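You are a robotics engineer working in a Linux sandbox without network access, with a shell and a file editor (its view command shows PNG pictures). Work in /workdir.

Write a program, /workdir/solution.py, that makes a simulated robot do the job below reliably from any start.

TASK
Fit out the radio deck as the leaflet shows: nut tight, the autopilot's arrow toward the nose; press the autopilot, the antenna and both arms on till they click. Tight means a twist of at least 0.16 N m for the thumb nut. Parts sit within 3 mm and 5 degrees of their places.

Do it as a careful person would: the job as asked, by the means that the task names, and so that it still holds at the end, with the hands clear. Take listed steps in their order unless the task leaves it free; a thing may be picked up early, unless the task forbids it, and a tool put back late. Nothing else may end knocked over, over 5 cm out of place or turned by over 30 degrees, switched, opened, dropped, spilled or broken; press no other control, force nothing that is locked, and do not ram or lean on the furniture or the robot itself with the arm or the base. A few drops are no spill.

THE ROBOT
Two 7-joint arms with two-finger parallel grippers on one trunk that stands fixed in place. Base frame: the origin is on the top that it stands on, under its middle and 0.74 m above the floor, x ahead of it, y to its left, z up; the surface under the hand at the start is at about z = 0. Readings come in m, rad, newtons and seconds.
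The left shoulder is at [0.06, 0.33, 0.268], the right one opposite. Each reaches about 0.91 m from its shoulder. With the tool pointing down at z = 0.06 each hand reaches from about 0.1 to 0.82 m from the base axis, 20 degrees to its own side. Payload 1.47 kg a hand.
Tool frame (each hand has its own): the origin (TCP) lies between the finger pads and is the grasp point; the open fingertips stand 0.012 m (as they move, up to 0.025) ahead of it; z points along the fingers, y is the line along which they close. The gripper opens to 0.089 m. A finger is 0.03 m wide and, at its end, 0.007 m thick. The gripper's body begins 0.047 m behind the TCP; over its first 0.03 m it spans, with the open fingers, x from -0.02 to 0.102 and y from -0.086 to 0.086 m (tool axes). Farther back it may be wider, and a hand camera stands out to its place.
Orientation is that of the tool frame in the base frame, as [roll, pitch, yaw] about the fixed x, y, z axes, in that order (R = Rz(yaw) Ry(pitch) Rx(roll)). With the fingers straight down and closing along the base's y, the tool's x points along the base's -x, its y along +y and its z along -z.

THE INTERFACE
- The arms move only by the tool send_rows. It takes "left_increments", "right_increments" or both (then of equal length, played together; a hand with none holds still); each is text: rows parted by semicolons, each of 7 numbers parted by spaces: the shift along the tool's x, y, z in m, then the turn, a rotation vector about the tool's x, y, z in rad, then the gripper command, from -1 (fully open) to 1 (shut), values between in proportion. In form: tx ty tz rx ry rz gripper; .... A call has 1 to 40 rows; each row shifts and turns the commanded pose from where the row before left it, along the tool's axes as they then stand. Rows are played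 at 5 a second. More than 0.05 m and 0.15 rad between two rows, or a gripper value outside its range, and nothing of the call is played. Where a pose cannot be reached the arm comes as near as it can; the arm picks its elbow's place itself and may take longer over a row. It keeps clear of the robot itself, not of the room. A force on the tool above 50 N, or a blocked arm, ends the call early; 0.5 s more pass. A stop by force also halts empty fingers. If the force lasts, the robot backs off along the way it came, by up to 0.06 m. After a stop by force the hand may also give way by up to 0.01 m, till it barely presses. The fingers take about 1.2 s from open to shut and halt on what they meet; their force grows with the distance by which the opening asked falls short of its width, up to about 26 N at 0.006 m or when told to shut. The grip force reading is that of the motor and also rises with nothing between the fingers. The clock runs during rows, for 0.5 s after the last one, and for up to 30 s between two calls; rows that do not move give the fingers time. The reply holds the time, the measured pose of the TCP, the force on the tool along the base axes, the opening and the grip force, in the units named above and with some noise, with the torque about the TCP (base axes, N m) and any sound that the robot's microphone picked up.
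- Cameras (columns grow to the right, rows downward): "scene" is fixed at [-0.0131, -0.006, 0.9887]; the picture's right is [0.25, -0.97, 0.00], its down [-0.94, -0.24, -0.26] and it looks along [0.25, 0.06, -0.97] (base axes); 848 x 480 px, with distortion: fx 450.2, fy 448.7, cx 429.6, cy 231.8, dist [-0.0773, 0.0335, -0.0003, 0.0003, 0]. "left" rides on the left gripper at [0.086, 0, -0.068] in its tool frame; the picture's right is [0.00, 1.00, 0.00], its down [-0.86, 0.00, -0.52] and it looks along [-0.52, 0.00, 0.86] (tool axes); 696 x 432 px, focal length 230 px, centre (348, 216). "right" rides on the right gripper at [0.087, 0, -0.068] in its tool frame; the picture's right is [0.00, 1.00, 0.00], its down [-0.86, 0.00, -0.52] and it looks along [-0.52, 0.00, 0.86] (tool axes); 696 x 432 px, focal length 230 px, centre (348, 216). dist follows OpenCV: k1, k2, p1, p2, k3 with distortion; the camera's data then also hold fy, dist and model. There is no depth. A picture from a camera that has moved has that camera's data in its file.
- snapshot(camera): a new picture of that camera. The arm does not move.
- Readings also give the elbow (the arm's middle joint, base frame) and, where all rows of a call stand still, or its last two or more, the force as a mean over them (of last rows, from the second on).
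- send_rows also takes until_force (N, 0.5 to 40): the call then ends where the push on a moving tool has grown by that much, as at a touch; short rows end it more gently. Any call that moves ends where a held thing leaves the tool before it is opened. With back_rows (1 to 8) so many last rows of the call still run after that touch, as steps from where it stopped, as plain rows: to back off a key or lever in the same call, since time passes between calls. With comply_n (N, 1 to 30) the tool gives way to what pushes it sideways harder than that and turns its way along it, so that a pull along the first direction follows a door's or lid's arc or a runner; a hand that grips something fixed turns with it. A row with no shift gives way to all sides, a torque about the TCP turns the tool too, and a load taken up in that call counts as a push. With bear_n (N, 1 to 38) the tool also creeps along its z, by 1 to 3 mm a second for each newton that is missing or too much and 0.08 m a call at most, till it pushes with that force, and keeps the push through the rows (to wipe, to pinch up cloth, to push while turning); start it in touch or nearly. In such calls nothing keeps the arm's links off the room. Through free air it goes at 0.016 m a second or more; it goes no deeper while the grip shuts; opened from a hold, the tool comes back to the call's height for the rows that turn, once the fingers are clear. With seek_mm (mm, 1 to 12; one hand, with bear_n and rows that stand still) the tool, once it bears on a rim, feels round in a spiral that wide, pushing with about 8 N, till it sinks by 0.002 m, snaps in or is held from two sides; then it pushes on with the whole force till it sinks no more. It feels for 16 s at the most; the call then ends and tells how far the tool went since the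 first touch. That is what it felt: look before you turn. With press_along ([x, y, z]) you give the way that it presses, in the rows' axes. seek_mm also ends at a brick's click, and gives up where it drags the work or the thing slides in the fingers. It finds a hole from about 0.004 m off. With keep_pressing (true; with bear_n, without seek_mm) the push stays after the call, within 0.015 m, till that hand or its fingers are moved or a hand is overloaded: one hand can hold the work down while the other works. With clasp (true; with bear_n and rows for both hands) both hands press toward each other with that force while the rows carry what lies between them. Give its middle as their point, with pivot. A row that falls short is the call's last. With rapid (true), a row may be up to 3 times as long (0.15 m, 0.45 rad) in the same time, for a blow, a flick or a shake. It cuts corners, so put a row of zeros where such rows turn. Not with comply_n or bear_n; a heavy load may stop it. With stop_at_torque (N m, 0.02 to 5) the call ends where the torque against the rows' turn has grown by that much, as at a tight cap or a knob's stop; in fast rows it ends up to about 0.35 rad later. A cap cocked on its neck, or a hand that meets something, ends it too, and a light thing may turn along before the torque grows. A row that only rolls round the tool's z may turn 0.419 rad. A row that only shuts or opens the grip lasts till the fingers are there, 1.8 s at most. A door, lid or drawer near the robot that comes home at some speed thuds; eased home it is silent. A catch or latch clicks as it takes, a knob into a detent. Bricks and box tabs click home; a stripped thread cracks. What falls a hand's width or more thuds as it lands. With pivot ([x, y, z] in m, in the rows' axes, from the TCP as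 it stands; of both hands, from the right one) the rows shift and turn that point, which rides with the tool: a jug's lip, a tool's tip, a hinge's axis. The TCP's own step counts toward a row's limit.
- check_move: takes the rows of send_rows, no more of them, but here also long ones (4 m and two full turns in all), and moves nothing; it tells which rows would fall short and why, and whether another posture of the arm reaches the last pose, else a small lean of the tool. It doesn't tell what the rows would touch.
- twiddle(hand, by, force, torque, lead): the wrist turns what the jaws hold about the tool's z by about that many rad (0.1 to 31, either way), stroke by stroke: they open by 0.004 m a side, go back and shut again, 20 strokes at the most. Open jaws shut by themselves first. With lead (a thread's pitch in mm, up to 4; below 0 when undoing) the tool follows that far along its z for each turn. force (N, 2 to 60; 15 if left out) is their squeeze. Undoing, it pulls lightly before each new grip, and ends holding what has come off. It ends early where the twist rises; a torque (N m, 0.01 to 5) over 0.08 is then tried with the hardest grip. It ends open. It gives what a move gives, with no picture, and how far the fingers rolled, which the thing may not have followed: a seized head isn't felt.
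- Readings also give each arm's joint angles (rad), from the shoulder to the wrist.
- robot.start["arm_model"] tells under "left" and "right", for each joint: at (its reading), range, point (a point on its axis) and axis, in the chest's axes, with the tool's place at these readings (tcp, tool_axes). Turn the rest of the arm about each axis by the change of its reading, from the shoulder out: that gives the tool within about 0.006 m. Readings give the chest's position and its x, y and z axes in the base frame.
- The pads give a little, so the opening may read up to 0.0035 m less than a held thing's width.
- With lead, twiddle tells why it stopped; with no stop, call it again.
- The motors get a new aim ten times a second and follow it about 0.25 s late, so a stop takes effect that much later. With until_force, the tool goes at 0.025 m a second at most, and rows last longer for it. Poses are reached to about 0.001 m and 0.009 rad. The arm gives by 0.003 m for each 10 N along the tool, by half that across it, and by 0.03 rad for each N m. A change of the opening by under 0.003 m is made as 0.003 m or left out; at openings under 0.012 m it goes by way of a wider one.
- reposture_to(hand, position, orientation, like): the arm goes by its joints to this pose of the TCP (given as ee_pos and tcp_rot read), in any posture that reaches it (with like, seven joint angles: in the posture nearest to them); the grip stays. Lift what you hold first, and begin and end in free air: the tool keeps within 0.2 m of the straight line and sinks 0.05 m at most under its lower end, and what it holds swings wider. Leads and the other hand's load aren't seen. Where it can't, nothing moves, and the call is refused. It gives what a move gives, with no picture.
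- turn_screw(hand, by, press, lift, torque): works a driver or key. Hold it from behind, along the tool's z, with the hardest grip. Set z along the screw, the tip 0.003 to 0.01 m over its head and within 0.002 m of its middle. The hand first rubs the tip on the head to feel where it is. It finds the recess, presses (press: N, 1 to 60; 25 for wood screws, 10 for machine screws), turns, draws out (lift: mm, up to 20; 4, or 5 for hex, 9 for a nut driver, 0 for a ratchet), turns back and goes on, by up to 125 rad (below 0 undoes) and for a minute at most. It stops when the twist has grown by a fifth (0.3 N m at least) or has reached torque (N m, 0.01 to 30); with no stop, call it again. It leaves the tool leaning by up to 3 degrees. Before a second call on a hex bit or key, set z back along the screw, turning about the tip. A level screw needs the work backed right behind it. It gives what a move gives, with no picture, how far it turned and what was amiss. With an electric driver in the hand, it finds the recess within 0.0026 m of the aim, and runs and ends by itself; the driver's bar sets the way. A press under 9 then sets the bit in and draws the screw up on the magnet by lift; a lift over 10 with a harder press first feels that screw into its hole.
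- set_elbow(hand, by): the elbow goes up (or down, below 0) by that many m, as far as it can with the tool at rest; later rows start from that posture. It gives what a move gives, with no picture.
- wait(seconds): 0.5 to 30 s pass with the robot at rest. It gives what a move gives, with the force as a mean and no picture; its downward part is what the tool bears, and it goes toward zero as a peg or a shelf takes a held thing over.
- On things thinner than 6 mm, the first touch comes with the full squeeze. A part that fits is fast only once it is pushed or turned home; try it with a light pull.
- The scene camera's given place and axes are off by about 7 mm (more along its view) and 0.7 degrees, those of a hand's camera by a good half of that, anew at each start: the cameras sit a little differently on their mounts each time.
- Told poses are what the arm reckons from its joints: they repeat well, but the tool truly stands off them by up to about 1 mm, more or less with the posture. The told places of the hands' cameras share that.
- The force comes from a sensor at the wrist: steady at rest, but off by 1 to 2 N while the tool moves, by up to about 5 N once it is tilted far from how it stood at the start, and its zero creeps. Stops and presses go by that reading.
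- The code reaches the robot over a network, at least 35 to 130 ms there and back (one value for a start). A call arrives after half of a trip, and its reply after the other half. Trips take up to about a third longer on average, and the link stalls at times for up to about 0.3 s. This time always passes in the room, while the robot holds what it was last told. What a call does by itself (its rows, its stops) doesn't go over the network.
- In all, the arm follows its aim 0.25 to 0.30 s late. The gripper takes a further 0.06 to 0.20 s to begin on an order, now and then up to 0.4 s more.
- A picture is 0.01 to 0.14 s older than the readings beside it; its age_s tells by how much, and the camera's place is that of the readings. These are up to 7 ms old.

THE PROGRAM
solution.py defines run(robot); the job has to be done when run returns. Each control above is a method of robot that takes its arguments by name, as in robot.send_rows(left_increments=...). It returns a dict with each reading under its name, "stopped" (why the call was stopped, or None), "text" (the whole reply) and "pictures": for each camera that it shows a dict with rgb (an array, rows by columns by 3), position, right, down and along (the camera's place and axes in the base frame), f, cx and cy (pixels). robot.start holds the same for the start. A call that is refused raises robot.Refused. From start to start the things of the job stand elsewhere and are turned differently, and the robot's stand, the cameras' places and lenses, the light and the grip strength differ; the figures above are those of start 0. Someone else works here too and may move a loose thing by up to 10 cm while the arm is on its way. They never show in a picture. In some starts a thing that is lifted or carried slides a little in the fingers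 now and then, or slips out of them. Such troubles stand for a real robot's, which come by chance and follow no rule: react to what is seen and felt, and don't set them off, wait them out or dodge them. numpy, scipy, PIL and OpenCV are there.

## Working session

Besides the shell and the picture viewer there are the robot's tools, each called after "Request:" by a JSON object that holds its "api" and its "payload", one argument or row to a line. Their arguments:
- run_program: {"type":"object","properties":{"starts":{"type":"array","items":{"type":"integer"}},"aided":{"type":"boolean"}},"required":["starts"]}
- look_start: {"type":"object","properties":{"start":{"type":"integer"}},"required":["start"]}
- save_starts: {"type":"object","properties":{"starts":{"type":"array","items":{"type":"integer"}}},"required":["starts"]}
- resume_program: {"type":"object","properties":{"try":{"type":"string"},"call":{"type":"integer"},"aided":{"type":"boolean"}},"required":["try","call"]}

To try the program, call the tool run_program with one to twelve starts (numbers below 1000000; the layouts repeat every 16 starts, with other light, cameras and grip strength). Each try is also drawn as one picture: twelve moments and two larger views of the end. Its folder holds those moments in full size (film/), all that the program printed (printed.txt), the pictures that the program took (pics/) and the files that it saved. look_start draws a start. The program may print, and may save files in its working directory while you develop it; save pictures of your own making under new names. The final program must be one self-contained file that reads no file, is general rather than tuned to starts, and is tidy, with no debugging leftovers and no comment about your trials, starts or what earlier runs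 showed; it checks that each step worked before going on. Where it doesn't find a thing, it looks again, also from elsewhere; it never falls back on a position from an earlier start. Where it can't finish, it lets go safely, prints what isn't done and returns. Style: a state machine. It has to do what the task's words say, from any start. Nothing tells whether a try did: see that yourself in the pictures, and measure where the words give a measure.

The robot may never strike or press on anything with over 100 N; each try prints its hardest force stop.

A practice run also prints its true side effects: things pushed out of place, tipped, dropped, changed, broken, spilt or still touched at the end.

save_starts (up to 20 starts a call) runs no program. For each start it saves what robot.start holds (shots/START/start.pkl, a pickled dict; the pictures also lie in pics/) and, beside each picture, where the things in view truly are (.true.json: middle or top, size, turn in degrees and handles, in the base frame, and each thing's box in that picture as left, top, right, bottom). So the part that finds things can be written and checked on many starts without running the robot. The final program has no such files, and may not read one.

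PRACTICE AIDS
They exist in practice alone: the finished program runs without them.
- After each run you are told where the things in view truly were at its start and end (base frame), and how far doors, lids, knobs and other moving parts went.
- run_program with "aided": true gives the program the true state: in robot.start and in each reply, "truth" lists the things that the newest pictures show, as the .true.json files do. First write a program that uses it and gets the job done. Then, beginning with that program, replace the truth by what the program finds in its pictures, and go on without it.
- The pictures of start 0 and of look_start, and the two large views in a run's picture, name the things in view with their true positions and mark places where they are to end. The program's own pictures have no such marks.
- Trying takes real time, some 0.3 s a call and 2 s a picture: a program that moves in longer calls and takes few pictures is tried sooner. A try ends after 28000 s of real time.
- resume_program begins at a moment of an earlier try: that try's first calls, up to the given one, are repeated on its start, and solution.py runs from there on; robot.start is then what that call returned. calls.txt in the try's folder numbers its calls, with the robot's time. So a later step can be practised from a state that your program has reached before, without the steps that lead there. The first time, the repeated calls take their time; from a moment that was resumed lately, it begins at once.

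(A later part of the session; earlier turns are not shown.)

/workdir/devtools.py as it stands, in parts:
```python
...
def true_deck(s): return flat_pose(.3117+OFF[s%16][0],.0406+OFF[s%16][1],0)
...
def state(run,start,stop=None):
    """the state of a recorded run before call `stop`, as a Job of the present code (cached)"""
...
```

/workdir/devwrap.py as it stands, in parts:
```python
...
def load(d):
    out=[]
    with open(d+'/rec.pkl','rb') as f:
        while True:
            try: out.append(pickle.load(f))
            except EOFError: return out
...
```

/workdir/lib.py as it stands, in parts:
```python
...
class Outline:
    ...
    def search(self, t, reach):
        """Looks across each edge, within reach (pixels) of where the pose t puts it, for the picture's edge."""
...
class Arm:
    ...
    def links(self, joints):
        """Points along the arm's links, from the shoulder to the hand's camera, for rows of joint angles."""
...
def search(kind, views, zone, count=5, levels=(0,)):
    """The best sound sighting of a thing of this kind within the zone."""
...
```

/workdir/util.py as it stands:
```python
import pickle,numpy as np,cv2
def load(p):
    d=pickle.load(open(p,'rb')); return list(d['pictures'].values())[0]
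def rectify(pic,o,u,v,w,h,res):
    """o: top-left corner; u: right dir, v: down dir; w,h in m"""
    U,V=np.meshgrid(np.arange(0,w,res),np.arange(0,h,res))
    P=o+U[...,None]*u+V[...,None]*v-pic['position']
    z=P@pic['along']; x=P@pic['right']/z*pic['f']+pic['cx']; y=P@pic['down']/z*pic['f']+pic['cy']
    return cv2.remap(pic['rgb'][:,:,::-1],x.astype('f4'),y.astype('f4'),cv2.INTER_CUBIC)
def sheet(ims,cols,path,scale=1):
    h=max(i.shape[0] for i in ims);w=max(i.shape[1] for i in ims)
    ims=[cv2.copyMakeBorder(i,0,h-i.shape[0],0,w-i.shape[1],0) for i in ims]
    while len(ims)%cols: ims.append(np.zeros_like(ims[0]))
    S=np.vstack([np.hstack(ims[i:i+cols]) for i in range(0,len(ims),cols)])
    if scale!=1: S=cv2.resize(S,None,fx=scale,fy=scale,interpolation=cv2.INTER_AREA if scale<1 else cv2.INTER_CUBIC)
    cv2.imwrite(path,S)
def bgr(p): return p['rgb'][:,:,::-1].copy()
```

```bash
cd /workdir; cat devtools.py | head -150; cat lg; ls runs | tail -30; ls dev
```

```text
import sys,glob,pickle,time; sys.path.insert(0,'/workdir')
from lib import *
import lib,devwrap
from util import sheet
OFF={s:k for k,v in {(0.0,0.0):(0,4,6),(0.05,.25):(1,11),(0,.3):(13,),(.05,.15):(8,9,10),(0,.1):(2,),(.05,.05):(3,5,7,12,14,15)}.items() for s in v}
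def true_deck(s): return flat_pose(.3117+OFF[s%16][0],.0406+OFF[s%16][1],0)
def views(d):
    """arms, list of views (with .n call number, .truth)"""
    c=devwrap.load(d)
    class R: start=devwrap.unpack(c[0][2])
    arms={h:Arm(R,h) for h in ('left','right')}; out=[]
    for i,(n,k,r) in enumerate(c[1:],1):
        if isinstance(r,str): continue
        if n=='snapshot' and k['camera'] in arms:
            v=View(devwrap.unpack(r)['pictures'][k['camera']],arms[k['camera']]); v.n=i; v.truth=r.get('truth'); out.append(v)
        elif 'left_ee_pos' in r:
            for a in arms.values(): a.read(r)
    return arms,out
def surveys(): return {int(d.split('start')[1]):d for d in sorted(glob.glob('/workdir/runs/01[01]_start*'))}
def draw(view,items,box=None,scale=1,gain=1.3):
    """items: (shape, world pose[, colour])"""
    im=(view.rgb[:,:,::-1]*gain).clip(0,255).astype('u1')
    if box is None: box=(0,0,im.shape[1],im.shape[0])
    x0,y0,x1,y1=[max(0,int(b)) for b in box]
    im=cv2.resize(im[y0:y1,x0:x1],None,fx=scale,fy=scale,interpolation=cv2.INTER_CUBIC)
    for it in items:
        t=inverse(view.pose)@it[1]; o=Outline(view,it[0],t,(),max(1,4/scale))
        for p in (o.pixels+0.5-(x0,y0))*scale-0.5:
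            cv2.circle(im,(int(round(p[0]*8)),int(round(p[1]*8))),5,it[2] if len(it)>2 else (0,255,0),-1,cv2.LINE_AA,3)
    return im
def crop(view,shape,t,size=240,m=1.5,items=None,gain=1.5):
    c=apply(inverse(view.pose)@t,shape.middle); u=view.project(c); r=max(12,shape.radius/c[2]*view.f*m)
    return draw(view,[(shape,t)] if items is None else items,(u[0]-r,u[1]-r,u[0]+r,u[1]+r),size/(2*r),gain)
def ortho(v,T,x0,x1,y0,y1,z,res=0.4):
    U,V=np.meshgrid(np.arange(y1,y0,-res),np.arange(x1,x0,-res))
    P=apply(inverse(v.pose)@T,np.dstack([V,U,np.full_like(U,z)])/1000)
    im=(v.sample(v.project(P))[:,:,::-1]*1.3).clip(0,255).astype('u1').copy()
    for y in range(int(np.ceil(y0/10))*10+10,y1,10):
        c=int((y1-y)/res); im[::6,c]=(0,255,255)
        if y%20==0: cv2.putText(im,str(y),(c-10,12),0,0.35,(0,0,255))
    for x in range(int(np.ceil(x0/10))*10+10,x1,10):
        r=int((x1-x)/res); im[r,::6]=(0,255,255); cv2.putText(im,str(x),(2,r+4),0,0.35,(0,0,255))
    return im
def replay(run,start,stop=None,verbose=False):
    """the Job as it stood when the recorded calls ran out (or at call `stop`)"""
    lib.note=(lambda *a:print(*a)) if verbose else (lambda *a:None)
    r=devwrap.Replay(f'/workdir/runs/{run:03d}_start{start}',stop); job=Job(r)
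    import io,contextlib
    try:
        with contextlib.redirect_stdout(sys.stdout if verbose else io.StringIO()): job.run()
    except devwrap.Diverged as e: print('replay ended:',e,r._n)
    return job
def pics(run,start,calls,name='view/p.png',box=None,scale=1,cols=3):
    c=devwrap.load(f'/workdir/runs/{run:03d}_start{start}'); ims=[]
    for n in calls:
        im=(next(iter(devwrap.unpack(c[n][2])['pictures'].values()))['rgb'][:,:,::-1]*1.3).clip(0,255).astype('u1')
        if box: im=im[box[1]:box[3],box[0]:box[2]]
        im=cv2.resize(im,None,fx=scale,fy=scale,interpolation=cv2.INTER_CUBIC); cv2.putText(im,str(n),(4,16),0,0.6,(0,255,255),2); ims.append(im)
    while len(ims)%cols and len(ims)>cols: ims.append(ims[0]*0)
    cv2.imwrite('/workdir/'+name,np.vstack([np.hstack(ims[i:i+cols]) for i in range(0,len(ims),cols)]))
def old_job(run,start,stop=None):
    """replays a run with its own solution.py"""
    import importlib.util,io,contextlib
    d=f'/workdir/runs/{run:03d}_start{start}'
    spec=importlib.util.spec_from_file_location('old',d+'/solution.py'); m=importlib.util.module_from_spec(spec); spec.loader.exec_module(m)
    m.note=lambda *a:None
    r=devwrap.Replay(d,stop); job=m.Job(r)
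    try:
        with contextlib.redirect_stdout(io.StringIO()): job.run()
    except devwrap.Diverged as e: pass
    return job,m
def state(run,start,stop=None):
    """the state of a recorded run before call `stop`, as a Job of the present code (cached)"""
    import os
    f=f'/workdir/cache/state_{run}_{start}_{stop}.pkl'
    if not os.path.exists(f):
        j,m=old_job(run,start,stop); L=j.room.loose
        s=dict(deck=j.room.deck.pose,boards=[b.pose for b in j.room.boards],loose=[(t.kind.name,t.pose,t.fixed,t.near) for t in L],
               room={k:getattr(j.room,k) for k in('seen','free','bench','clutter')},step=j.step and j.step.name,thing=j.thing and L.index(j.thing),arm=j.arm.name,
               arms=[({k:getattr(a,k) for k in('tool','joints','opening','aim','asked','mount_error','calibrated','table_tone','in_hand','grasped')},a.load and L.index(a.load)) for a in j.arms])
        pickle.dump(s,open(f,'wb'))
    s=pickle.load(open(f,'rb')); j=Job(devwrap.Replay(f'/workdir/runs/{run:03d}_start{start}')); room=j.room
    room.deck.pose=s['deck']; room.boards=[Thing(BOARD,p) for p in s['boards']]; vars(room).update(s['room'])
    for t,(n,p,fx,near) in zip(room.loose,s['loose']): assert t.kind.name==n; t.pose,t.fixed,t.near=p,fx,near
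    for a,(v,load) in zip(j.arms,s['arms']): vars(a).update(v); a.load=None if load is None else room.loose[load]
    j.step=next((x for x in STEPS if x.name==s['step']),None); j.thing=None if s['thing'] is None else room.loose[s['thing']]; j.arm=j.left if s['arm']=='left' else j.right
    j.calls=j.left.robot._c
    return j
def view_at(j,n):
    """picture n of the run that state() came from, with that state's calibration"""
    name,k,r=j.calls[n]; arm=j.left if k['camera']=='left' else j.right
    m=next(x[2] for x in j.calls[n::-1] if isinstance(x[2],dict) and 'left_opening' in x[2]); keep=arm.opening; arm.opening=float(m[arm.name+'_opening'])
    v=View(devwrap.unpack(r)['pictures'][arm.name],arm); arm.opening=keep; v.n=n; v.truth=r.get('truth'); return v
#!/bin/sh
# lg RUN START [from-pattern [n]]
f=$(ls -d /workdir/runs/$(printf %03d $1)_start$2)/log.txt
grep -v "STATE\| snap left\| snap right\|^  File\|^    " $f | sed 's/ n=[0-9]*  t=/ t=/; s/ q3=[-0-9.]*//; s/ *| *$//; s/reposture_to/rp/; s/send_rows/sr/' | awk -v p="${3:-STEP}" '$0~p{f=1} f' | head -${4:-200} | cut -c1-${W:-330}
011_start5
011_start6
011_start7
011_start8
011_start9
012_start0
013_start0
014_start0
015_start0
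015_start1
015_start2
015_start3
016_start0
017_start0
018_start17
018_start4
018_start5
018_start6
018_start7
018_start8
019_start10
019_start11
019_start12
019_start14
019_start15
019_start17
019_start18
019_start19
019_start20
019_start9
cal.pkl
col.pkl
found0.pkl
found1.pkl
found11.pkl
found13.pkl
found2.pkl
found3.pkl
found4.pkl
found5.pkl
found6.pkl
found7.pkl
found8.pkl
found9.pkl
handviews.py
label.py
pics.py
postures.py
refusals.py
seq.py
show_found.py
survey.py
t6.py
t_find.py
t_hand.py
t_hand2.py
t_hand3.py
t_imprint.py
t_plan.py
text.py
x.py
```

```bash
cd /workdir; W=190 ./lg 19 14 "STEP antenna" 90
```

```text
==== STEP antenna
move left 10.1 [ 0.1793 -0.1274  0.0042] tip [-3.   0.  43.9] z [-1.  0. -0.] 0.042 0.0025 0.006 [0. 0. 0.]
  #203 rp l t=482.7 p=[0.4366, 0.1936, 0.1204] f=[-0.3, 0.2, 0.3] w=0.0
  #204 sr l t=484.4 p=[0.4361, 0.1943, 0.1204] f=[-0.4, 0.1, 0.1] w=0.0463
hover [ 0.1 -0.3  0. ] [ 0.  -0.  -0.1] sup 0.97 agr 0.39 px 1920 share 1.00 sd [0.3 0.2 0.4]
  #206 sr l n=4 {'until_force': 6} t=487.0 p=[0.436, 0.194, 0.0797] f=[-0.4, 0.4, 0.0] w=0.0463
hover [-0.3 -0.   0.2] [ 0.  -0.  -0.2] sup 0.97 agr 0.30 px 2996 share 1.00 sd [0.3 0.2 0.3]
  #208 sr l n=4 {'until_force': 6} t=489.6 p=[0.4352, 0.1936, 0.0418] f=[-0.2, 0.6, -0.2] w=0.0463
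  #209 sr l t=491.4 p=[0.4355, 0.1936, 0.042] f=[-0.4, 0.1, 0.4] w=0.042
  #210 sr l t=493.2 p=[0.4355, 0.1937, 0.1266] f=[-0.6, 0.5, -0.6] w=0.042
  #211 rp l t=495.8 p=[0.2057, -0.1056, 0.1231] f=[-0.5, 0.1, -0.4] w=0.042
  loose [0.6 0.5 0.9] [ 0.  -0.4 -0.1] sup 0.93 agr 0.25 px 4940 share 1.00 sd [0.4 0.1 0.5] sd turn 0.7 
in hand [0.5 0.5 1. ] [ 0.  -0.  -0.1] sup 0.95
  #213 sr l n=5 {'until_force': 6} t=499.8 p=[0.2058, -0.1053, 0.0541] f=[-0.4, -0.1, -0.3] w=0.042
  #214 sr l n=11 {'until_force': 2.5} t=502.1 p=[0.2065, -0.1057, 0.0398] f=[-0.5, 0.6, 0.3] w=0.042 stopped in row 9 (left hand): TOUCH
set down height -0.1
  #215 sr l t=503.4 p=[0.2064, -0.1058, 0.0397] f=[-0.7, 0.4, -0.2] w=0.0535
  #216 sr l t=504.4 p=[0.2029, -0.1076, 0.0499] f=[-0.5, 0.0, 0.0] w=0.0535  | left hand out of reach, approached as far as the arm can: row 2 (row 2: the arm would meet the other arm; short
move left 2.8 final tip [-3.5  0.  46.4] z [-0.7071  0.     -0.7071] 0.042 0.006 0.003 [0. 0. 0.]
TROUBLE the hand does not get over it
  #217 sr l t=506.4 p=[0.2032, -0.1077, 0.0505] f=[-0.6, 0.3, -0.4] w=0.0535  | left hand out of reach, approached as far as the arm can: row 1 (row 1: the arm would meet the other arm; shor
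move left 2.9 final tip [ 0.1  0.  44.1] z [-0.5    0.    -0.866] 0.042 0.006 0.003 [0. 0. 0.]
TROUBLE the hand does not get over it
  #218 sr l t=508.6 p=[0.2032, -0.1077, 0.0506] f=[-0.5, 0.2, -0.4] w=0.0535  | left hand out of reach, approached as far as the arm can: row 1 (row 1: the arm would meet the other arm; shor
move left 3.5 final tip [-1.3  0.  45.1] z [-0.2588  0.     -0.9659] 0.042 0.006 0.003 [0. 0. 0.]
TROUBLE the hand does not get over it
  #219 sr l t=510.6 p=[0.2032, -0.1077, 0.0506] f=[-0.7, 0.1, -0.3] w=0.0535  | left hand out of reach, approached as far as the arm can: row 1 (row 1: the arm would meet the other arm; shor
move left 5.8 final tip [-3.5  0.  46.4] z [-0.7071  0.     -0.7071] 0.042 0.006 0.003 [0. 0. 0.]
TROUBLE the hand does not get over it
  #220 sr l t=512.6 p=[0.2032, -0.1077, 0.0506] f=[-0.6, 0.0, -0.3] w=0.0535  | left hand out of reach, approached as far as the arm can: row 1 (row 1: the arm would meet the other arm; shor
move left 5.9 final tip [ 0.1  0.  44.1] z [-0.5    0.    -0.866] 0.042 0.006 0.003 [0. 0. 0.]
TROUBLE the hand does not get over it
  #221 sr l t=514.5 p=[0.2032, -0.1077, 0.0506] f=[-0.6, 0.0, -0.3] w=0.0535  | left hand out of reach, approached as far as the arm can: row 1 (row 1: the arm would meet the other arm; shor
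move left 6.5 final tip [-1.3  0.  45.1] z [-0.2588  0.     -0.9659] 0.042 0.006 0.003 [0. 0. 0.]
TROUBLE the hand does not get over it
  #222 sr l t=516.5 p=[0.2032, -0.1077, 0.0506] f=[-0.6, 0.3, -0.5] w=0.0535  | left hand out of reach, approached as far as the arm can: row 1 (row 1: the arm would meet the other arm; shor
move left 8.7 [ 0.1546 -0.1208  0.0042] tip [-2.9  0.  49.1] z [-0.9659  0.     -0.2588] 0.042 0.006 0.006 [0. 0. 0.]
  #223 rp l t=518.8 p=[0.2068, -0.1046, 0.2098] f=[-0.9, 0.3, 0.2] w=0.0535
  #224 rp l t=520.0 p=[0.21, -0.1012, 0.1199] f=[-0.4, 0.3, -0.6] w=0.0535
  #225 sr l t=520.9 p=[0.2099, -0.1013, 0.1203] f=[-0.7, 0.2, -0.5] w=0.0535
hover [-0.1 -0.9 -0.1] [ 0.  -0.  -4.2] sup 0.98 agr 0.47 px 1730 share 1.00 sd [0.3 0.2 0.4]
  #227 sr l n=4 {'until_force': 6} t=523.5 p=[0.2131, -0.1039, 0.0793] f=[-0.8, 0.4, -0.2] w=0.0535
hover [ 0.6 -0.1 -0. ] [ 0.  -0.   0.5] sup 0.95 agr 0.46 px 2676 share 1.00 sd [0.3 0.2 0.4]
  #229 sr l n=4 {'until_force': 6} t=526.1 p=[0.216, -0.1021, 0.041] f=[-0.6, -0.1, 0.0] w=0.0535
  #230 sr l t=528.1 p=[0.216, -0.1021, 0.0412] f=[-0.8, 0.2, 0.2] w=0.0413
  #231 sr l t=530.0 p=[0.2161, -0.1015, 0.1264] f=[-0.5, 0.2, -1.0] w=0.0413
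  #232 rp l t=532.0 p=[0.1964, -0.136, 0.1257] f=[-0.7, 0.1, -0.5] w=0.0413
  loose [-0.5  0.2  0.8] [-0.   0.6  0.1] sup 0.97 agr 0.41 px 4664 share 1.00 sd [0.3 0.1 0.4] sd turn 0.7 
in hand [0.1 0.2 0.2] [-0.   0.   0.1] sup 0.97
  #234 sr l n=5 {'until_force': 6} t=535.8 p=[0.197, -0.1365, 0.0557] f=[-0.7, 0.0, -0.2] w=0.0413
  #235 sr l n=12 {'until_force': 2.5} t=538.5 p=[0.197, -0.1364, 0.0413] f=[-0.6, 0.2, -0.1] w=0.0413 stopped in row 10 (left hand): TOUCH
set down height -0.2
  #236 sr l t=539.7 p=[0.197, -0.1364, 0.0413] f=[-0.6, 0.2, -0.4] w=0.054
  #237 sr l t=541.7 p=[0.1924, -0.1347, 0.1202] f=[-0.7, 0.0, 0.1] w=0.054
move left 2.7 final tip [ 0.1  0.  44.1] z [-0.5    0.    -0.866] 0.042 0.006 0.003 [0. 0. 0.]
  #238 rp l t=546.1 p=[0.2342, -0.1495, 0.1199] f=[-0.4, 0.6, 0.5] w=0.054
  #239 sr l t=547.0 p=[0.2341, -0.1494, 0.1199] f=[-0.6, 0.5, 0.3] w=0.054
hover [-0.5  1.2 -0.1] [ 0.   0.  -1.5] sup 0.91 agr 0.42 px 2403 share 1.00 sd [0.9 1.7 0.4]
  #241 sr l n=6 {'until_force': 6} t=550.2 p=[0.2264, -0.1487, 0.0646] f=[-0.3, 0.1, 0.4] w=0.054
hover [-2.8  1.9 -0.1] [ 0.   0.  -0.3] sup 0.74 agr 0.38 px 3083 share 1.00 sd [1.2 2.  0.3]
  other [ -5.5 -23.5   0.1] [-158.3   15.9  -57.1] sup 0.78 agr 0.38 px 2947 share 1.00 sd [1.  0.4 0.3]
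  #243 sr l t=552.5 p=[0.2535, -0.1592, 0.1195] f=[-0.5, 0.1, -0.1] w=0.054
move left 2.7 final tip [ 0.1  0.  44.1] z [-0.5    0.    -0.866] 0.042 0.006 0.003 [0. 0. 0.]
  #244 rp l t=554.0 p=[0.2296, -0.1487, 0.1207] f=[-0.2, 0.4, 0.3] w=0.054
  #245 sr l t=554.8 p=[0.2297, -0.1486, 0.1204] f=[-0.3, 0.3, 0.2] w=0.054
hover [ 3.3 -1.  -0.1] [ 0.   0.  -0.8] sup 0.89 agr 0.40 px 2517 share 1.00 sd [0.9 1.6 0.4]
  #247 sr l n=6 {'until_force': 6} t=558.1 p=[0.2269, -0.1489, 0.0642] f=[-0.6, 0.1, 0.3] w=0.054
hover [-3.7  1.6  0. ] [-0.  -0.  -0.1] sup 0.68 agr 0.36 px 3040 share 1.00 sd [1.3 2.1 0.3]
  other [-9.5 -7.1 17.3] [-167.9   49.5  -31.4] sup 0.76 agr 0.36 px 3000 share 1.00 sd [0.9 1.8 0.3]
  #249 sr l t=560.4 p=[0.2534, -0.1598, 0.1205] f=[-0.6, 0.3, 0.0] w=0.054
move left 4.2 final tip [ 3.5  0.  46.4] z [ 0.7071  0.     -0.7071] 0.042 0.006 0.003 [0. 0. 0.]
  #250 rp l t=565.3 p=[0.2377, -0.1424, 0.1196] f=[-0.2, 0.5, 0.6] w=0.054
  #251 sr l t=566.2 p=[0.2379, -0.1425, 0.1198] f=[-0.3, 0.4, 0.5] w=0.054
hover [ 1.3  5.7 -0. ] [ 0.   0.  -6.2] sup 0.55 agr 0.33 px 1213 share 1.00 sd [0.4 0.3 0.4]
  other [  9.8   4.3 -17.1] [ -5.3 -19.8  -9.4] sup 1.00 agr 0.50 px 1458 share 1.00 sd [0.2 0.2 0.4]
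move left 2.7 final tip [ 0.1  0.  44.1] z [-0.5    0.    -0.866] 0.042 0.006 0.003 [0. 0. 0.]
  #253 rp l t=571.3 p=[0.2349, -0.1499, 0.12] f=[-0.3, 0.0, 0.5] w=0.054
  #254 sr l t=572.1 p=[0.2348, -0.1499, 0.1199] f=[-0.2, 0.2, 0.3] w=0.054
hover [-1.3  0.8 -0.1] [ 0.   0.  -0.3] sup 0.86 agr 0.42 px 2382 share 1.00 sd [0.9 1.7 0.4]
  #256 sr l n=6 {'until_force': 6} t=575.4 p=[0.2275, -0.1475, 0.0646] f=[-0.7, 0.1, 0.5] w=0.054
hover [-2.9  2.1 -0.1] [ 0.  0. -1.] sup 0.74 agr 0.40 px 3051 share 1.00 sd [1.2 2.1 0.3]
  other [ -9.1 -16.   17.2] [-171.2   27.6  -30.7] sup 0.79 agr 0.41 px 2953 share 1.00 sd [1.  1.6 0.3]
  #258 sr l t=577.6 p=[0.2541, -0.1574, 0.1198] f=[-0.3, 0.1, 0.1] w=0.054
move left 2.7 final tip [ 0.1  0.  44.1] z [-0.5    0.    -0.866] 0.042 0.006 0.003 [0. 0. 0.]
  #259 rp l t=579.1 p=[0.2299, -0.1488, 0.1197] f=[-0.8, 0.5, 0.8] w=0.054
  #260 sr l t=579.9 p=[0.23, -0.1491, 0.12] f=[-0.6, 0.4, 0.6] w=0.054
hover [ 2.7 -2.  -0.1] [0.  0.  0.8] sup 0.84 agr 0.41 px 2499 share 1.00 sd [0.8 1.7 0.4]
  other [  0.8 -23.9   0.2] [-159.    19.7  -58. ] sup 0.96 agr 0.43 px 2448 share 1.00 sd [0.7 1.4 0.4]
move left 2.8 final tip [ 0.1  0.  44.1] z [-0.5    0.    -0.866] 0.042 0.006 0.003 [0. 0. 0.]
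  #262 rp l t=582.1 p=[0.2356, -0.1319, 0.1205] f=[-0.3, 0.4, 0.4] w=0.054
```

```bash
cd /workdir; cat dev/refusals.py; grep -h "meet the other\|would meet\|too near\|itself" runs/01[5-9]*/log.txt | sed 's/.*| //' | cut -c1-220 | sort | uniq -c | sort -rn | head -20
```

```text
from devtools import *
for a in sys.argv[1:]:
    c=devwrap.load('runs/'+a); seen=set()
    class R: start=devwrap.unpack(c[0][2])
    arms={h:Arm(R,h) for h in('left','right')}
    for n,(name,k,r) in enumerate(c):
        if isinstance(r,dict) and 'left_ee_pos' in r:
            for x in arms.values(): x.read(r)
        if isinstance(r,str):
            key=tuple(np.round(k['position'],2))+tuple(np.round(k['like'],1))
            if key in seen: continue
            seen.add(key); arm=arms[k['hand']]; T=Rotation.from_euler('xyz',k['orientation']).as_matrix()
            print(a[4:],n,k['hand'][0],mm(k['position']).round(0),'z',T[:,2].round(2),'x',T[:,0].round(2),'q',np.round(k['like'],2),'from',arm.joints.round(2),'' if 'no way there' in r else r[:90])
      6 left hand out of reach, approached as far as the arm can: row 1 (row 1: the arm would meet the other arm; short by 0.011 m and 0.0 rad)
      4 left hand out of reach, approached as far as the arm can: row 1 (row 1: the arm would meet the other arm; short by 0.013 m and 0.0 rad)
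      1 left hand out of reach, approached as far as the arm can: row 5 (row 5: the arm would meet the other arm; short by 0.008 m and 0.0 rad)
      1 left hand out of reach, approached as far as the arm can: row 2 (row 2: the arm would meet the other arm; short by 0.011 m and 0.0 rad)
      1 left hand out of reach, approached as far as the arm can: row 1 (row 1: the arm would meet the other arm; short by 0.014 m and 0.0 rad)
```

```bash
cd /workdir; cat > /tmp/a.py <<'E'
from devtools import *
np.set_printoptions(precision=3,suppress=True,linewidth=200)
j=state(19,14,217)
L,R=j.left,j.right
print(L.joints,R.joints, L.tool)
a=L.links(L.joints[None])[0]; b=R.links(R.joints[None])[0]
b=np.vstack([np.linspace(R.shoulder*(1,1,0),R.shoulder,5),b])
d=np.linalg.norm(a[:,None]-b[None],axis=2)
print(d.min(1)); print(d.argmin(1)); print(a); print(b)
print(j.calls[216][2]['text'])
E
./py /tmp/a.py
```

```text
[ 1.337  0.372  0.044  2.105 -0.428  0.89  -0.756] [-0.487 -0.653 -0.002  2.117  0.     1.677 -0.489] [[-0.718 -0.641  0.27   0.203]
 [-0.601  0.767  0.224 -0.108]
 [-0.35  -0.001 -0.937  0.05 ]
 [ 0.     0.     0.     1.   ]]
[0.634 0.594 0.56  0.53  0.508 0.466 0.421 0.421 0.385 0.352 0.319 0.287 0.252 0.18  0.199 0.219 0.176]
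[ 8  8  9  9  9  9 11 11 10  8  7  6  6  4  5  3  2]
[[ 0.06   0.33   0.268]
 [ 0.066  0.304  0.336]
 [ 0.072  0.278  0.405]
 [ 0.078  0.252  0.473]
 [ 0.085  0.226  0.541]
 [ 0.094  0.178  0.522]
 [ 0.106  0.119  0.57 ]
 [ 0.106  0.119  0.57 ]
 [ 0.113  0.077  0.516]
 [ 0.121  0.035  0.462]
 [ 0.128 -0.006  0.408]
 [ 0.135 -0.048  0.354]
 [ 0.142 -0.09   0.3  ]
 [ 0.13  -0.168  0.303]
 [ 0.147 -0.154  0.242]
 [ 0.165 -0.139  0.181]
 [ 0.128 -0.17   0.11 ]]
[[ 0.06  -0.33   0.   ]
 [ 0.06  -0.33   0.067]
 [ 0.06  -0.33   0.134]
 [ 0.06  -0.33   0.201]
 [ 0.06  -0.33   0.268]
 [ 0.06  -0.33   0.268]
 [ 0.021 -0.309  0.326]
 [-0.019 -0.288  0.384]
 [-0.058 -0.268  0.443]
 [-0.097 -0.247  0.501]
 [-0.061 -0.266  0.533]
 [-0.068 -0.262  0.61 ]
 [-0.068 -0.262  0.61 ]
 [-0.008 -0.294  0.617]
 [ 0.052 -0.326  0.624]
 [ 0.112 -0.358  0.632]
 [ 0.173 -0.39   0.639]
 [ 0.233 -0.422  0.646]
 [ 0.3   -0.458  0.67 ]
 [ 0.3   -0.458  0.605]
 [ 0.3   -0.458  0.54 ]
 [ 0.37  -0.458  0.49 ]]
clock: 504.4
left_ee_pos: [0.2029, -0.1076, 0.0499]
left_tcp_rot: [-3.14, 0.358, -2.445]
left_ft_force: [-0.5, 0.0, 0.0]
left_torque: [0.03, -0.07, -0.02]
left_opening: 0.0535
left_finger_force: 0.1
left_joint angles: [1.337, 0.372, 0.044, 2.105, -0.428, 0.89, -0.756]
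left_elbow: [0.094, 0.178, 0.522]
left hand out of reach, approached as far as the arm can: row 2 (row 2: the arm would meet the other arm; short by 0.011 m and 0.0 rad)
right_ee_pos: [0.3, -0.4574, 0.3995]
right_tcp_rot: [3.142, -0.001, 0.0]
right_ft_force: [-0.1, -0.4, -0.1]
right_torque: [0.06, -0.02, -0.01]
right_opening: 0.0888
right_finger_force: 0.0
right_joint angles: [-0.483, -0.654, -0.003, 2.117, -0.002, 1.677, -0.487]
right_elbow: [-0.0611, -0.267, 0.5321]
left joints allow a turn about the tool's z of: [2.443, -4.363]
chest position: [-0.0001, 0.0, 0.2681]
chest axes: [[1.0, 0.0, 0.0], [0.0, 1.0, 0.0], [0.0, 0.0, 1.0]]
```

```bash
cd /workdir; W=170 ./lg 19 9 "calibrated" 40 | grep -v "^  #"; cat > /tmp/a.py <<'E'
from devtools import *
c=devwrap.load('runs/019_start9')
print([i for i,x in enumerate(c[:40]) if x[0]=='snapshot'])
E
./py /tmp/a.py; cat shots/9/pics/*scene*.true.json | python3 -c "
import json,sys
d=json.load(sys.stdin)
for t in (d if isinstance(d,list) else d.get('things',d)): print(t if not isinstance(t,dict) else {k:v for k,v in t.items() if k!='box'})" | cut -c1-220
```

```text
calibrated left [-3.7116  4.2938 -3.4569 -2.0048 -5.8823 -3.3484 -3.4765  4.1378  0.7825] [[594 538 594 375 367 384]
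 [620 564 626 399 382 390]]
board 75826 [0.5251 0.2199]
board 19759 [ 0.5321 -0.3183]
board 11074 [0.5382 0.875 ]
peg strip at [0.1958 0.2394 0.0002] up 1.00 score 5369 agree 0.50 support 0.79 px 15372 share 0.80
peg strip at [-0.0029  0.6428 -0.    ] up 1.00 score 398 agree 0.48 support 0.36 px 3829 share 0.90
battery at [0.3656 0.4337 0.    ] up 1.00 score 1037 agree 0.40 support 0.80 px 3618 share 0.70
battery at [ 0.3655  0.4337 -0.    ] up 1.00 score 949 agree 0.39 support 0.79 px 3462 share 0.81
clamp bar at [0.1956 0.5366 0.0002] up 1.00 score 473 agree 0.44 support 0.87 px 1328 share 0.92
servo at [ 0.4741 -0.1444  0.0404] up -0.95 score 629 agree 0.63 support 0.40 px 3953 share 1.00
servo at [0.4081 0.0565 0.0001] up 1.00 score 2362 agree 0.58 support 0.92 px 4626 share 1.00
servo at [ 0.4741 -0.1444  0.0404] up -0.95 score 629 agree 0.63 support 0.40 px 3953 share 1.00
servo at [0.2321 0.4785 0.0002] up 1.00 score 775 agree 0.45 support 0.88 px 2068 share 0.93
antenna at [ 0.6565 -0.1626  0.0042] up 0.35 score 265 agree 0.50 support 0.49 px 1568 share 1.00
antenna at [0.0013 0.6386 0.0042] up 0.35 score 124 agree 0.39 support 0.29 px 2070 share 1.00
antenna at [0.4767 0.2301 0.0211] up 0.00 score 2005 agree 0.47 support 0.98 px 4390 share 1.00
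autopilot at [0.3731 0.5295 0.0002] up 1.00 score 1760 agree 0.45 support 1.00 px 3937 share 1.00
antenna holder at [0.4512 0.4857 0.0003] up 1.00 score 3041 agree 0.57 support 1.00 px 5290 share 1.00
servo arm at [ 0.5709 -0.1166  0.01  ] up -1.00 score 141 agree 0.60 support 0.76 px 355 share 1.00
servo arm at [ 0.6261 -0.1279  0.014 ] up 1.00 score 103 agree 0.54 support 0.60 px 414 share 1.00
servo arm at [0.1629 0.1972 0.014 ] up 1.00 score 240 agree 0.55 support 0.76 px 661 share 0.99
servo arm at [0.0678 0.6077 0.014 ] up 1.00 score 53 agree 0.45 support 0.41 px 456 share 1.00
servo arm at [0.0422 0.5981 0.006 ] up -0.00 score 60 agree 0.47 support 0.39 px 521 share 1.00
servo arm at [ 0.6261 -0.1279  0.014 ] up 1.00 score 103 agree 0.54 support 0.60 px 414 share 1.00
servo arm at [0.1629 0.1972 0.014 ] up 1.00 score 240 agree 0.55 support 0.76 px 661 share 0.99
servo arm at [0.0678 0.6077 0.014 ] up 1.00 score 53 agree 0.45 support 0.41 px 456 share 1.00
servo arm at [0.0422 0.5981 0.006 ] up -0.00 score 60 agree 0.47 support 0.39 px 521 share 1.00
servo arm at [0.2311 0.2816 0.0144] up 1.00 score 607 agree 0.61 support 0.88 px 1214 share 1.00
thumb nut at [ 0.1608  0.4874 -0.0001] up 1.00 score 257 agree 0.37 support 0.85 px 887 share 1.00
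thumb nut at [ 0.4557 -0.0746  0.0064] up 0.51 score 207 agree 0.29 support 0.56 px 1707 share 1.00
thumb nut at [0.0381 0.659  0.0127] up 0.00 score 28 agree 0.31 support 0.24 px 766 share 1.00
thumb nut at [0.0134 0.622  0.0064] up 0.51 score 33 agree 0.35 support 0.24 px 812 share 0.99
thumb nut at [0.0577 0.6237 0.0127] up -0.00 score 25 agree 0.25 support 0.28 px 678 share 0.90
==== STEP front servo
move left 1.8 final tip [ 6.   0.  28.4] z [ 0.  0. -1.] 0.02 0.006 0.003 [0. 0. 0.]
hover [ 0.7  0.2 -0.1] [-0.   0.   0.3] sup 0.95 agr 0.62 px 1561 share 1.00 sd [0.2 0.3 0.4]
[5, 8, 10, 12, 14, 16, 18, 20, 22, 25, 27, 32, 34, 39]
{'name': 'tail servo', 'centre': [0.233, 0.478, 0.022], 'size': [0.054, 0.02, 0.044], 'yaw': -48.0, 'tilt': 0, 'foot_top_z': [0.0, 0.045]}
{'name': 'tail servo', 'centre': [0.409, 0.056, 0.022], 'size': [0.054, 0.02, 0.044], 'yaw': -107.0, 'tilt': 0, 'foot_top_z': [0.0, 0.045]}
{'name': 'clamp bar', 'centre': [0.197, 0.536, 0.007], 'size': [0.086, 0.013, 0.013], 'yaw': 166.0, 'tilt': 0, 'foot_top_z': [0.0, 0.013]}
{'name': 'battery pack', 'centre': [0.367, 0.434, 0.01], 'size': [0.034, 0.07, 0.02], 'yaw': 98.0, 'tilt': 0, 'foot_top_z': [0.0, 0.02]}
{'name': 'servo arm', 'centre': [0.232, 0.282, 0.019], 'size': [0.012, 0.036, 0.01], 'yaw': -129.0, 'tilt': 0, 'foot_top_z': [0.014, 0.024]}
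{'name': 'servo arm', 'centre': [0.164, 0.197, 0.019], 'size': [0.012, 0.036, 0.01], 'yaw': -129.0, 'tilt': 0, 'foot_top_z': [0.014, 0.024]}
{'name': 'thumb nut', 'centre': [0.162, 0.487, 0.01], 'size': [0.025, 0.025, 0.02], 'yaw': 67.0, 'tilt': 0, 'foot_top_z': [0.0, 0.02]}
{'name': 'autopilot', 'centre': [0.374, 0.529, 0.009], 'size': [0.036, 0.05, 0.017], 'yaw': 46.0, 'tilt': 0, 'foot_top_z': [0.0, 0.017]}
{'name': 'satellite antenna', 'centre': [0.472, 0.201, 0.021], 'size': [0.042, 0.042, 0.058], 'yaw': 79.0, 'tilt': 90, 'foot_top_z': [0.0, 0.042]}
{'name': 'radio deck leaflet', 'centre': [0.622, 0.219, 0.133], 'size': [0.42, 0.193, 0.265], 'yaw': -90.0, 'tilt': 0, 'foot_top_z': [0.0, 0.265]}
{'name': 'blue mailer right front ear', 'centre': [0.13, 0.76, 0.002], 'handles': [[0.134, 0.741, 0.002]], 'moves': 'turns', 'axis': [-1.0, 0.0, 0.0], 'pivot': [0.128, 0.785, 0.002], 'now': -0.0, 'shut_open': [90.0, 0.0]
{'name': 'yellow lead plug', 'centre': [0.369, -0.122, 0.005], 'size': [0.015, 0.01, 0.03], 'yaw': -90.0, 'tilt': 90, 'foot_top_z': [0.0, 0.01]}
{'name': 'blue mailer right wall top', 'centre': [0.217, 0.715, 0.002], 'moves': 'turns', 'axis': [-1.0, 0.0, 0.0], 'pivot': [0.217, 0.719, 0.002], 'now': 0.0, 'shut_open': [90.0, 0.0]}
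{'name': 'blue mailer right outer wall', 'centre': [0.217, 0.75, 0.002], 'moves': 'turns', 'axis': [-1.0, 0.0, 0.0], 'pivot': [0.217, 0.782, 0.002], 'now': -0.0, 'shut_open': [90.0, 0.0]}
{'name': 'blue mailer right inner wall', 'centre': [0.217, 0.681, 0.002], 'handles': [[0.217, 0.658, 0.002]], 'moves': 'turns', 'axis': [-1.0, 0.0, 0.0], 'pivot': [0.217, 0.712, 0.002], 'now': 0.0, 'shut_open': [90.0, 0.
{'name': 'blue mailer front wall', 'centre': [0.129, 0.875, 0.002], 'moves': 'turns', 'axis': [0.0, 1.0, 0.0], 'pivot': [0.161, 0.875, 0.002], 'now': 0.0, 'shut_open': [90.0, 0.0]}
```

```bash
cd /workdir; cat > /tmp/a.py <<'E'
from devtools import *
import json,collections
names=collections.defaultdict(list)
for s in range(16):
    seen={}
    for f in glob.glob(f'shots/{s}/pics/*.true.json'):
        d=json.load(open(f)); d=d if isinstance(d,list) else d.get('things',d)
        for t in d:
            if 'centre' in t: seen[(t['name'],tuple(t['centre']))]=t
    D=true_deck(s)[:2,3]
    for (n,c),t in seen.items(): names[n].append((s,*(np.array(c[:2])-D)))
for n,v in names.items():
    v=np.array(v)
    if 'mailer' in n: continue
    print(f'{n:34s} n={len(v):2d} x {v[:,1].min():.3f}..{v[:,1].max():.3f}  y {v[:,2].min():.3f}..{v[:,2].max():.3f}')
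E
./py /tmp/a.py
```

```text
tail servo                         n=32 x -0.250..0.115  y -0.260..0.287
clamp bar                          n=16 x -0.274..0.110  y -0.160..0.345
battery pack                       n=16 x -0.248..0.108  y 0.123..0.382
servo arm                          n=32 x -0.218..-0.087  y -0.128..0.143
thumb nut                          n=16 x -0.280..0.116  y -0.254..0.296
autopilot                          n=15 x -0.194..0.116  y 0.098..0.377
satellite antenna                  n=16 x -0.240..0.194  y 0.010..0.363
antenna holder                     n=11 x 0.090..0.090  y 0.294..0.294
radio deck leaflet                 n=13 x 0.239..0.270  y -0.011..0.141
receiver box                       n=11 x 0.025..0.025  y 0.469..0.469
yellow lead plug                   n=16 x 0.007..0.007  y -0.361..-0.313
wiring chart                       n= 3 x 0.266..0.266  y -0.511..-0.511
peg strip                          n= 5 x -0.176..-0.115  y -0.051..0.090
yellow signal lead                 n= 3 x -0.087..-0.087  y -0.337..-0.337
blue lead plug                     n= 1 x 0.007..0.007  y -0.429..-0.429
```

```bash
cd /workdir; grep -B4 -H "TROUBLE.*slipped" runs/01[5-9]*/log.txt | grep -v "STATE\|^--" | sed 's/runs.//; s/.log.txt//; s/reposture_to/rp/; s/send_rows/sr/; s/ q3=[-0-9.]*//' | cut -c1-210
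```

```text
015_start1-  #87 sr l n=1  t=142.7 p=[0.4282, 0.1706, 0.053] f=[0.2, -0.3, 0.5] w=0.0201  | 
015_start1-  #88 snap left
015_start1-  #89 sr l n=6  t=144.8 p=[0.4283, 0.1706, 0.1376] f=[0.0, 0.1, -0.2] w=0.0 stopped in row 6 (left hand): the held thing left the tool; the commanded pose is now the measured one | 
015_start1:TROUBLE the servo slipped out of the fingers
015_start1-  #199 snap left
015_start1-  #200 sr l n=6  t=472.5 p=[0.2793, 0.1481, 0.1167] f=[0.0, -0.3, 0.6] w=0.0119  | 
015_start1-  #201 rp l n=1  t=474.3 p=[0.3716, 0.2609, 0.1164] f=[-0.3, -0.4, 0.7] w=0.0 stopped (left hand): the held thing left the tool; the commanded pose is now the measured one | 
015_start1:TROUBLE the servo arm slipped out of the fingers
019_start10-  #149 sr r n=1  t=398.7 p=[0.1958, 0.2003, 0.041] f=[0.1, -0.2, 0.4] w=0.012  | 
019_start10-  #150 sr r n=5  t=400.4 p=[0.1954, 0.2011, 0.1119] f=[-0.3, -0.3, 0.2] w=0.012  | 
019_start10-  #151 rp r n=1  t=402.2 p=[0.1404, 0.0992, 0.118] f=[-0.3, -0.3, -0.1] w=0.0 stopped (right hand): the held thing left the tool; the commanded pose is now the measured one | heard: thud
019_start10:TROUBLE the servo arm slipped out of the fingers
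019_start15-  #129 sr l n=1  t=354.0 p=[0.2556, 0.1157, 0.0456] f=[-0.4, 0.0, -0.2] w=0.012  | 
019_start15-  #130 sr l n=5  t=355.6 p=[0.2557, 0.1161, 0.1166] f=[-0.3, -0.3, 0.2] w=0.012  | 
019_start15-  #131 rp l n=1  t=357.3 p=[0.2936, 0.0933, 0.1227] f=[-0.5, -0.4, -0.2] w=0.0 stopped (left hand): the held thing left the tool; the commanded pose is now the measured one | heard: thud
019_start15:TROUBLE the servo arm slipped out of the fingers
019_start17-  #157 sr l n=3 {'until_force': 6} t=428.6 p=[0.3424, 0.1332, 0.0312] f=[0.0, -0.2, -0.2] w=0.0235  | 
019_start17-  #158 sr l n=1  t=430.1 p=[0.3423, 0.1332, 0.0311] f=[0.1, -0.3, 0.1] w=0.0119  | 
019_start17-  #159 sr l n=6  t=431.9 p=[0.3426, 0.133, 0.1124] f=[0.1, -0.3, -0.6] w=0.0 stopped in row 6 (left hand): the held thing left the tool; the commanded pose is now the measured one | 
019_start17:TROUBLE the servo arm slipped out of the fingers
019_start17-  #214 sr l n=4 {'until_force': 6} t=515.6 p=[0.2034, 0.6723, 0.0257] f=[-0.2, -0.2, -0.1] w=0.0456  | 
019_start17-  #215 sr l n=1  t=516.9 p=[0.2034, 0.6723, 0.0259] f=[-0.1, -0.2, 0.3] w=0.034  | 
019_start17-  #216 sr l n=6  t=518.5 p=[0.2029, 0.6723, 0.1035] f=[-0.2, -0.6, -0.2] w=0.0 stopped in row 6 (left hand): the held thing left the tool; the commanded pose is now the measured one | 
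019_start17:TROUBLE the battery slipped out of the fingers
019_start17-  #230 sr l n=4 {'until_force': 6} t=542.3 p=[0.2091, 0.6713, 0.0258] f=[-0.1, -0.4, -0.1] w=0.0459  | 
019_start17-  #231 sr l n=1  t=543.7 p=[0.2089, 0.6713, 0.0259] f=[-0.1, -0.2, 0.2] w=0.034  | 
019_start17-  #232 sr l n=6  t=545.5 p=[0.2092, 0.671, 0.1104] f=[-0.4, -0.4, -0.2] w=0.0 stopped in row 6 (left hand): the held thing left the tool; the commanded pose is now the measured one | 
019_start17:TROUBLE the battery slipped out of the fingers
```

```bash
cd /workdir; cat > /tmp/a.py <<'E'
import glob,re,collections,numpy as np
st=collections.defaultdict(list)
for f in glob.glob('runs/01[89]*/log.txt'):
    step=None;k=0
    for l in open(f):
        if l.startswith('==== STEP'): step=l.split()[-1]
        if l.startswith('move'): k=0
        if l.startswith('hover'):
            m=re.search(r'sup (\S+) agr (\S+) px (\S+) share (\S+) sd \[(.*)\]',l); sd=[float(x) for x in m[5].split()]
            st[step,k].append((float(m[1]),np.hypot(sd[0],sd[1]))); k+=1
for k,v in sorted(st.items()):
    v=np.array(v); print(k,len(v),'sup',np.sort(v[:,0])[:8],'med',np.median(v[:,0]),'sd',np.sort(v[:,1])[::-1][:6].round(1))
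E
./py /tmp/a.py
```

```text
('antenna', 0) 34 sup [0.55 0.61 0.61 0.68 0.69 0.69 0.73 0.76] med 0.905 sd [2.6 2.1 1.9 1.9 1.9 1.9]
('antenna', 1) 26 sup [0.24 0.68 0.7  0.71 0.74 0.74 0.8  0.81] med 0.9299999999999999 sd [2.5 2.4 2.4 2.3 2.1 2.1]
('arm', 0) 35 sup [0.84 0.84 0.85 0.87 0.87 0.88 0.89 0.9 ] med 0.95 sd [0.9 0.8 0.8 0.8 0.7 0.7]
('arm', 1) 34 sup [0.82 0.95 0.96 0.97 0.98 0.98 0.98 0.98] med 1.0 sd [0.9 0.5 0.5 0.4 0.4 0.4]
('autopilot', 0) 15 sup [0.87 0.9  0.91 0.92 0.92 0.93 0.95 0.96] med 0.96 sd [0.4 0.4 0.4 0.4 0.4 0.4]
('autopilot', 1) 15 sup [0.14 0.79 0.84 0.85 0.86 0.92 0.94 0.95] med 0.95 sd [0.7 0.5 0.4 0.4 0.4 0.4]
('bar', 0) 19 sup [0.97 0.98 0.98 0.98 0.99 0.99 0.99 0.99] med 0.99 sd [0.6 0.6 0.4 0.4 0.4 0.4]
('bar', 1) 18 sup [0.11 0.98 0.98 0.98 0.99 0.99 0.99 0.99] med 0.995 sd [1.1 0.6 0.5 0.4 0.4 0.4]
('battery', 0) 15 sup [0.84 0.92 0.93 0.94 0.95 0.95 0.95 0.96] med 0.96 sd [0.6 0.6 0.5 0.4 0.4 0.4]
('battery', 1) 15 sup [0.85 0.88 0.88 0.91 0.91 0.91 0.92 0.92] med 0.92 sd [0.6 0.5 0.5 0.5 0.4 0.4]
('nut', 0) 38 sup [0.93 0.93 0.95 0.97 0.98 1.   1.   1.  ] med 1.0 sd [1.2 1.2 0.8 0.6 0.6 0.5]
('nut', 1) 33 sup [0.08 0.16 0.2  0.84 0.89 0.89 0.91 0.93] med 0.98 sd [1.9 1.3 1.3 1.1 0.9 0.9]
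('servo', 0) 38 sup [0.84 0.89 0.9  0.9  0.91 0.91 0.91 0.91] med 0.94 sd [0.7 0.5 0.4 0.4 0.4 0.4]
('servo', 1) 37 sup [0.84 0.89 0.89 0.9  0.9  0.9  0.9  0.9 ] med 0.93 sd [0.7 0.6 0.4 0.4 0.4 0.4]
```

```bash
cd /workdir; cat devwrap.py build.py; cp -r src bak/src_e; W=150 ./lg 19 15 "slipped" 24; head -3 runs/019_start15/calls.txt; sed -n '130,134p' runs/019_start15/calls.txt | cut -c1-150
```

```text
"""dev: records every call/reply in rec.pkl (pictures as png bytes) and writes log.txt; can replay"""
import pickle,time,cv2,numpy as np,traceback
np.set_printoptions(suppress=True,linewidth=220,precision=4)
def pack(r):
    r=dict(r); r['pictures']={c:dict(p,rgb=cv2.imencode('.png',p['rgb'])[1]) for c,p in (r.get('pictures') or {}).items() if c!='scene'}; return r
def unpack(r):
    r=dict(r); r['pictures']={c:dict(p,rgb=cv2.imdecode(p['rgb'],1)) for c,p in r['pictures'].items()}; return r
def load(d):
    out=[]
    with open(d+'/rec.pkl','rb') as f:
        while True:
            try: out.append(pickle.load(f))
            except EOFError: return out
class Rec:
    def __init__(s,robot,log):
        s._r=robot; s.start=robot.start; s.Refused=robot.Refused; s._f=open('rec.pkl','wb'); s._log=log; s._n=0; s._p=0
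        pickle.dump(('start',{},pack(robot.start)),s._f)
    def __getattr__(s,name):
        fn=getattr(s._r,name)
        def call(**kw):
            s._n+=1
            try: r=fn(**kw)
            except s.Refused as e:
                pickle.dump((name,kw,str(e)),s._f); s._f.flush(); s._log(f'  #{s._n} {name} REFUSED {e}'); raise
            pickle.dump((name,kw,pack(r)),s._f); s._f.flush()
            s._log(describe(s._n,name,kw,r)); return r
        return call
def describe(n,name,kw,r):
    h=kw.get('hand') or kw.get('camera') or ('left' if 'left_increments' in kw else 'right')
    if name=='snapshot': return f'  #{n} snap {h}'
    if name=='check_move': return f'  #{n} check {r["text"][:200]}'
    o={k:v for k,v in kw.items() if 'increments' not in k and k not in('hand','position','orientation','like')}
    rows=len(kw.get(h+'_increments','').split(';'))
    odd=[l for l in r['text'].split('\n') if l.strip() and not l.startswith(('left_','right_','clock','chest','truth','left joints','right joints')) and l!=r['stopped']]
    return f'  #{n} {name} {h[0]} n={rows} {o or ""} t={r["clock"]} p={r[h+"_ee_pos"]} f={r[h+"_ft_force"]} w={r[h+"_opening"]} q3={r[h+"_joint angles"][2]} {(r["stopped"] or "").replace("the force on the tool changed by as much as was asked; the commanded pose now lies on the row's line, as far along as the tool got","TOUCH")} | '+' '.join(odd)[:400]
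def wrap(run,g):
    def wrapped(robot):
        f=open('log.txt','w'); t0=time.process_time()
        def log(*a): print(*a,file=f); f.flush()
        g['note']=log
        try: run(Rec(robot,log))
        except Exception: log(traceback.format_exc()); raise
        finally: log('cpu',round(time.process_time()-t0,1))
    return wrapped
class Diverged(BaseException): pass
class Replay:
    class Refused(Exception): pass
    def __init__(s,d,stop=None,verbose=False): s._c=load(d); s.start=unpack(s._c[0][2]); s._n=0; s._stop=stop; s._v=verbose
    def __getattr__(s,name):
        def call(**kw):
            s._n+=1
            if s._n>=len(s._c) or s._n==s._stop: raise Diverged('end')
            n,k,r=s._c[s._n]
            if n!=name: raise Diverged(f'{s._n} {name} vs {n}')
            if isinstance(r,str): raise s.Refused(r)
            if s._v: print(describe(s._n,name,k,r))
            return unpack(r)
        return call
"""dev: python build.py [final | dev [extra.py]]  -> solution.py ; also writes lib.py for offline use"""
import glob,sys
parts=[open(f).read().strip('\n') for f in sorted(glob.glob('/workdir/src/*.py'))]
code='\n\n\n'.join(parts)+'\n'
open('/workdir/lib.py','w').write(code)
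mode=sys.argv[1] if len(sys.argv)>1 else 'lib'
if mode=='final':
    code=''.join(l for l in code.splitlines(True) if not l.rstrip().endswith('#dev'))
    open('/workdir/solution.py','w').write(code)
elif mode=='dev':
    extra=open(sys.argv[2]).read() if len(sys.argv)>2 else ''
    open('/workdir/solution.py','w').write(code+'\n'+extra+'\nimport sys; sys.path.insert(0,"/workdir")\nimport devwrap; run=devwrap.wrap(run,globals())\n')
TROUBLE the servo arm slipped out of the fingers
  #132 sr l t=359.2 p=[0.2933, 0.0935, 0.1224] f=[-0.8, -0.4, -0.2] w=0.0888
  #133 rp l t=362.3 p=[0.2905, 0.0949, 0.1597] f=[-0.5, 0.2, 0.1] w=0.0888
  #135 rp l t=365.4 p=[0.2909, 0.0948, 0.1599] f=[-0.3, -0.6, -0.4] w=0.0888
  #137 rp l t=368.5 p=[0.2912, 0.0952, 0.1596] f=[-0.4, -0.1, 0.0] w=0.0888
servo arm at [0.2976 0.074  0.0003] up 1.00 score 499 agree 0.54 support 0.86 px 1162 share 1.00
TROUBLE no hand can take the servo arm where it lies
TROUBLE no hand can take the servo arm where it lies
TROUBLE no hand can take the servo arm where it lies
TROUBLE no hand can take the servo arm where it lies
TROUBLE no hand can take the servo arm where it lies
TROUBLE no hand can take the servo arm where it lies
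TROUBLE no hand can take the servo arm where it lies
  #139 sr l t=371.5 p=[0.2912, 0.0952, 0.1596] f=[-0.2, -0.3, -0.2] w=0.0888
  #140 sr l t=373.1 p=[0.2909, 0.0956, 0.2048] f=[-0.2, -0.5, -0.1] w=0.0888
cpu 33.0
1 1.2 s send_rows
2 2.3 s send_rows
3 5.9 s reposture_to
130 355.6 s send_rows
131 357.3 s reposture_to
132 359.2 s send_rows
133 362.3 s reposture_to
134 362.4 s snapshot
```

```bash
cd /workdir; ./py dev/pics.py 19 15 134,136,138 2>&1 | tail -2; cat dev/pics.py; cat dev/t_plan.py
```

```text
from devtools import *
a=sys.argv
pics(int(a[1]),int(a[2]),[int(x) for x in a[3].split(',')],box=[int(x) for x in a[4].split(',')] if len(a)>4 else None,scale=float(a[5]) if len(a)>5 else 1,cols=int(a[6]) if len(a)>6 else 3)
from devtools import *
import traceback
cal=pickle.load(open('dev/cal.pkl','rb')); S=surveys()
K={k.name:k for k in LOOSE+[DECK,BOARD]}
def setup(s):
    arms,V=views(S[s]); arms['left'].mount_error=twist(cal[s][0][:6]); A=[arms['left'],arms['right']]
    room=Room(A)
    for n,p in pickle.load(open(f'dev/found{s}.pkl','rb')):
        if n=='deck': room.deck.pose=p
        elif n=='leaflet': room.boards.append(Thing(BOARD,p))
        elif n in K: next(t for t in room.loose if t.kind is K[n] and t.pose is None).pose=p
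    for v in V: v.expect(room.things())
    room.chart(V); return A,room,V
def desc(m):
    t=m.source@m.grip; g=m.target@m.grip
    return f"{m.arm.name[0]} c{m.cost:.1f} w{m.width*1000:.0f} tilt{np.degrees(np.arccos(-t[2,2].clip(-1,1))):.0f}>{np.degrees(np.arccos(-g[2,2].clip(-1,1))):.0f} tip{(apply(m.grip,(0,0,fingertip(m.width)))*1000).round()} sp{m.spare*1000:.1f}/{m.release*1000:.1f}"+(f" out{(m.way_out*1000).round()}" if m.way_out.any() else '')+('' if m.final else f" via {m.target[:2,3].round(2)} up{m.target[2,2]:.1f}")
if __name__=='__main__':
  for s in map(int,sys.argv[1].split(',')):
    A,room,V=setup(s); print('START',s,len(room.clutter))
    for st in STEPS:
        th=next(t for t in room.loose if t.kind is st.kind and not t.fixed); seat=room.deck.pose@st.seat; out=[]; t0=time.time()
        try:
            for k in range(4):
                m=Planner(room,A,th,st).next_move(); out.append(desc(m)); th.pose=m.target
                if m.final: break
        except Trouble as e: out.append('TROUBLE '+str(e))
        th.pose=seat; th.fixed=True
        if len(sys.argv)>2 or len(out)>1 or 'TROUBLE' in out[0] or 'out' in out[0] or m.cost>4.5: print(f'  {st.name[:14]:14s} {time.time()-t0:.1f}s',' | '.join(out))
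```

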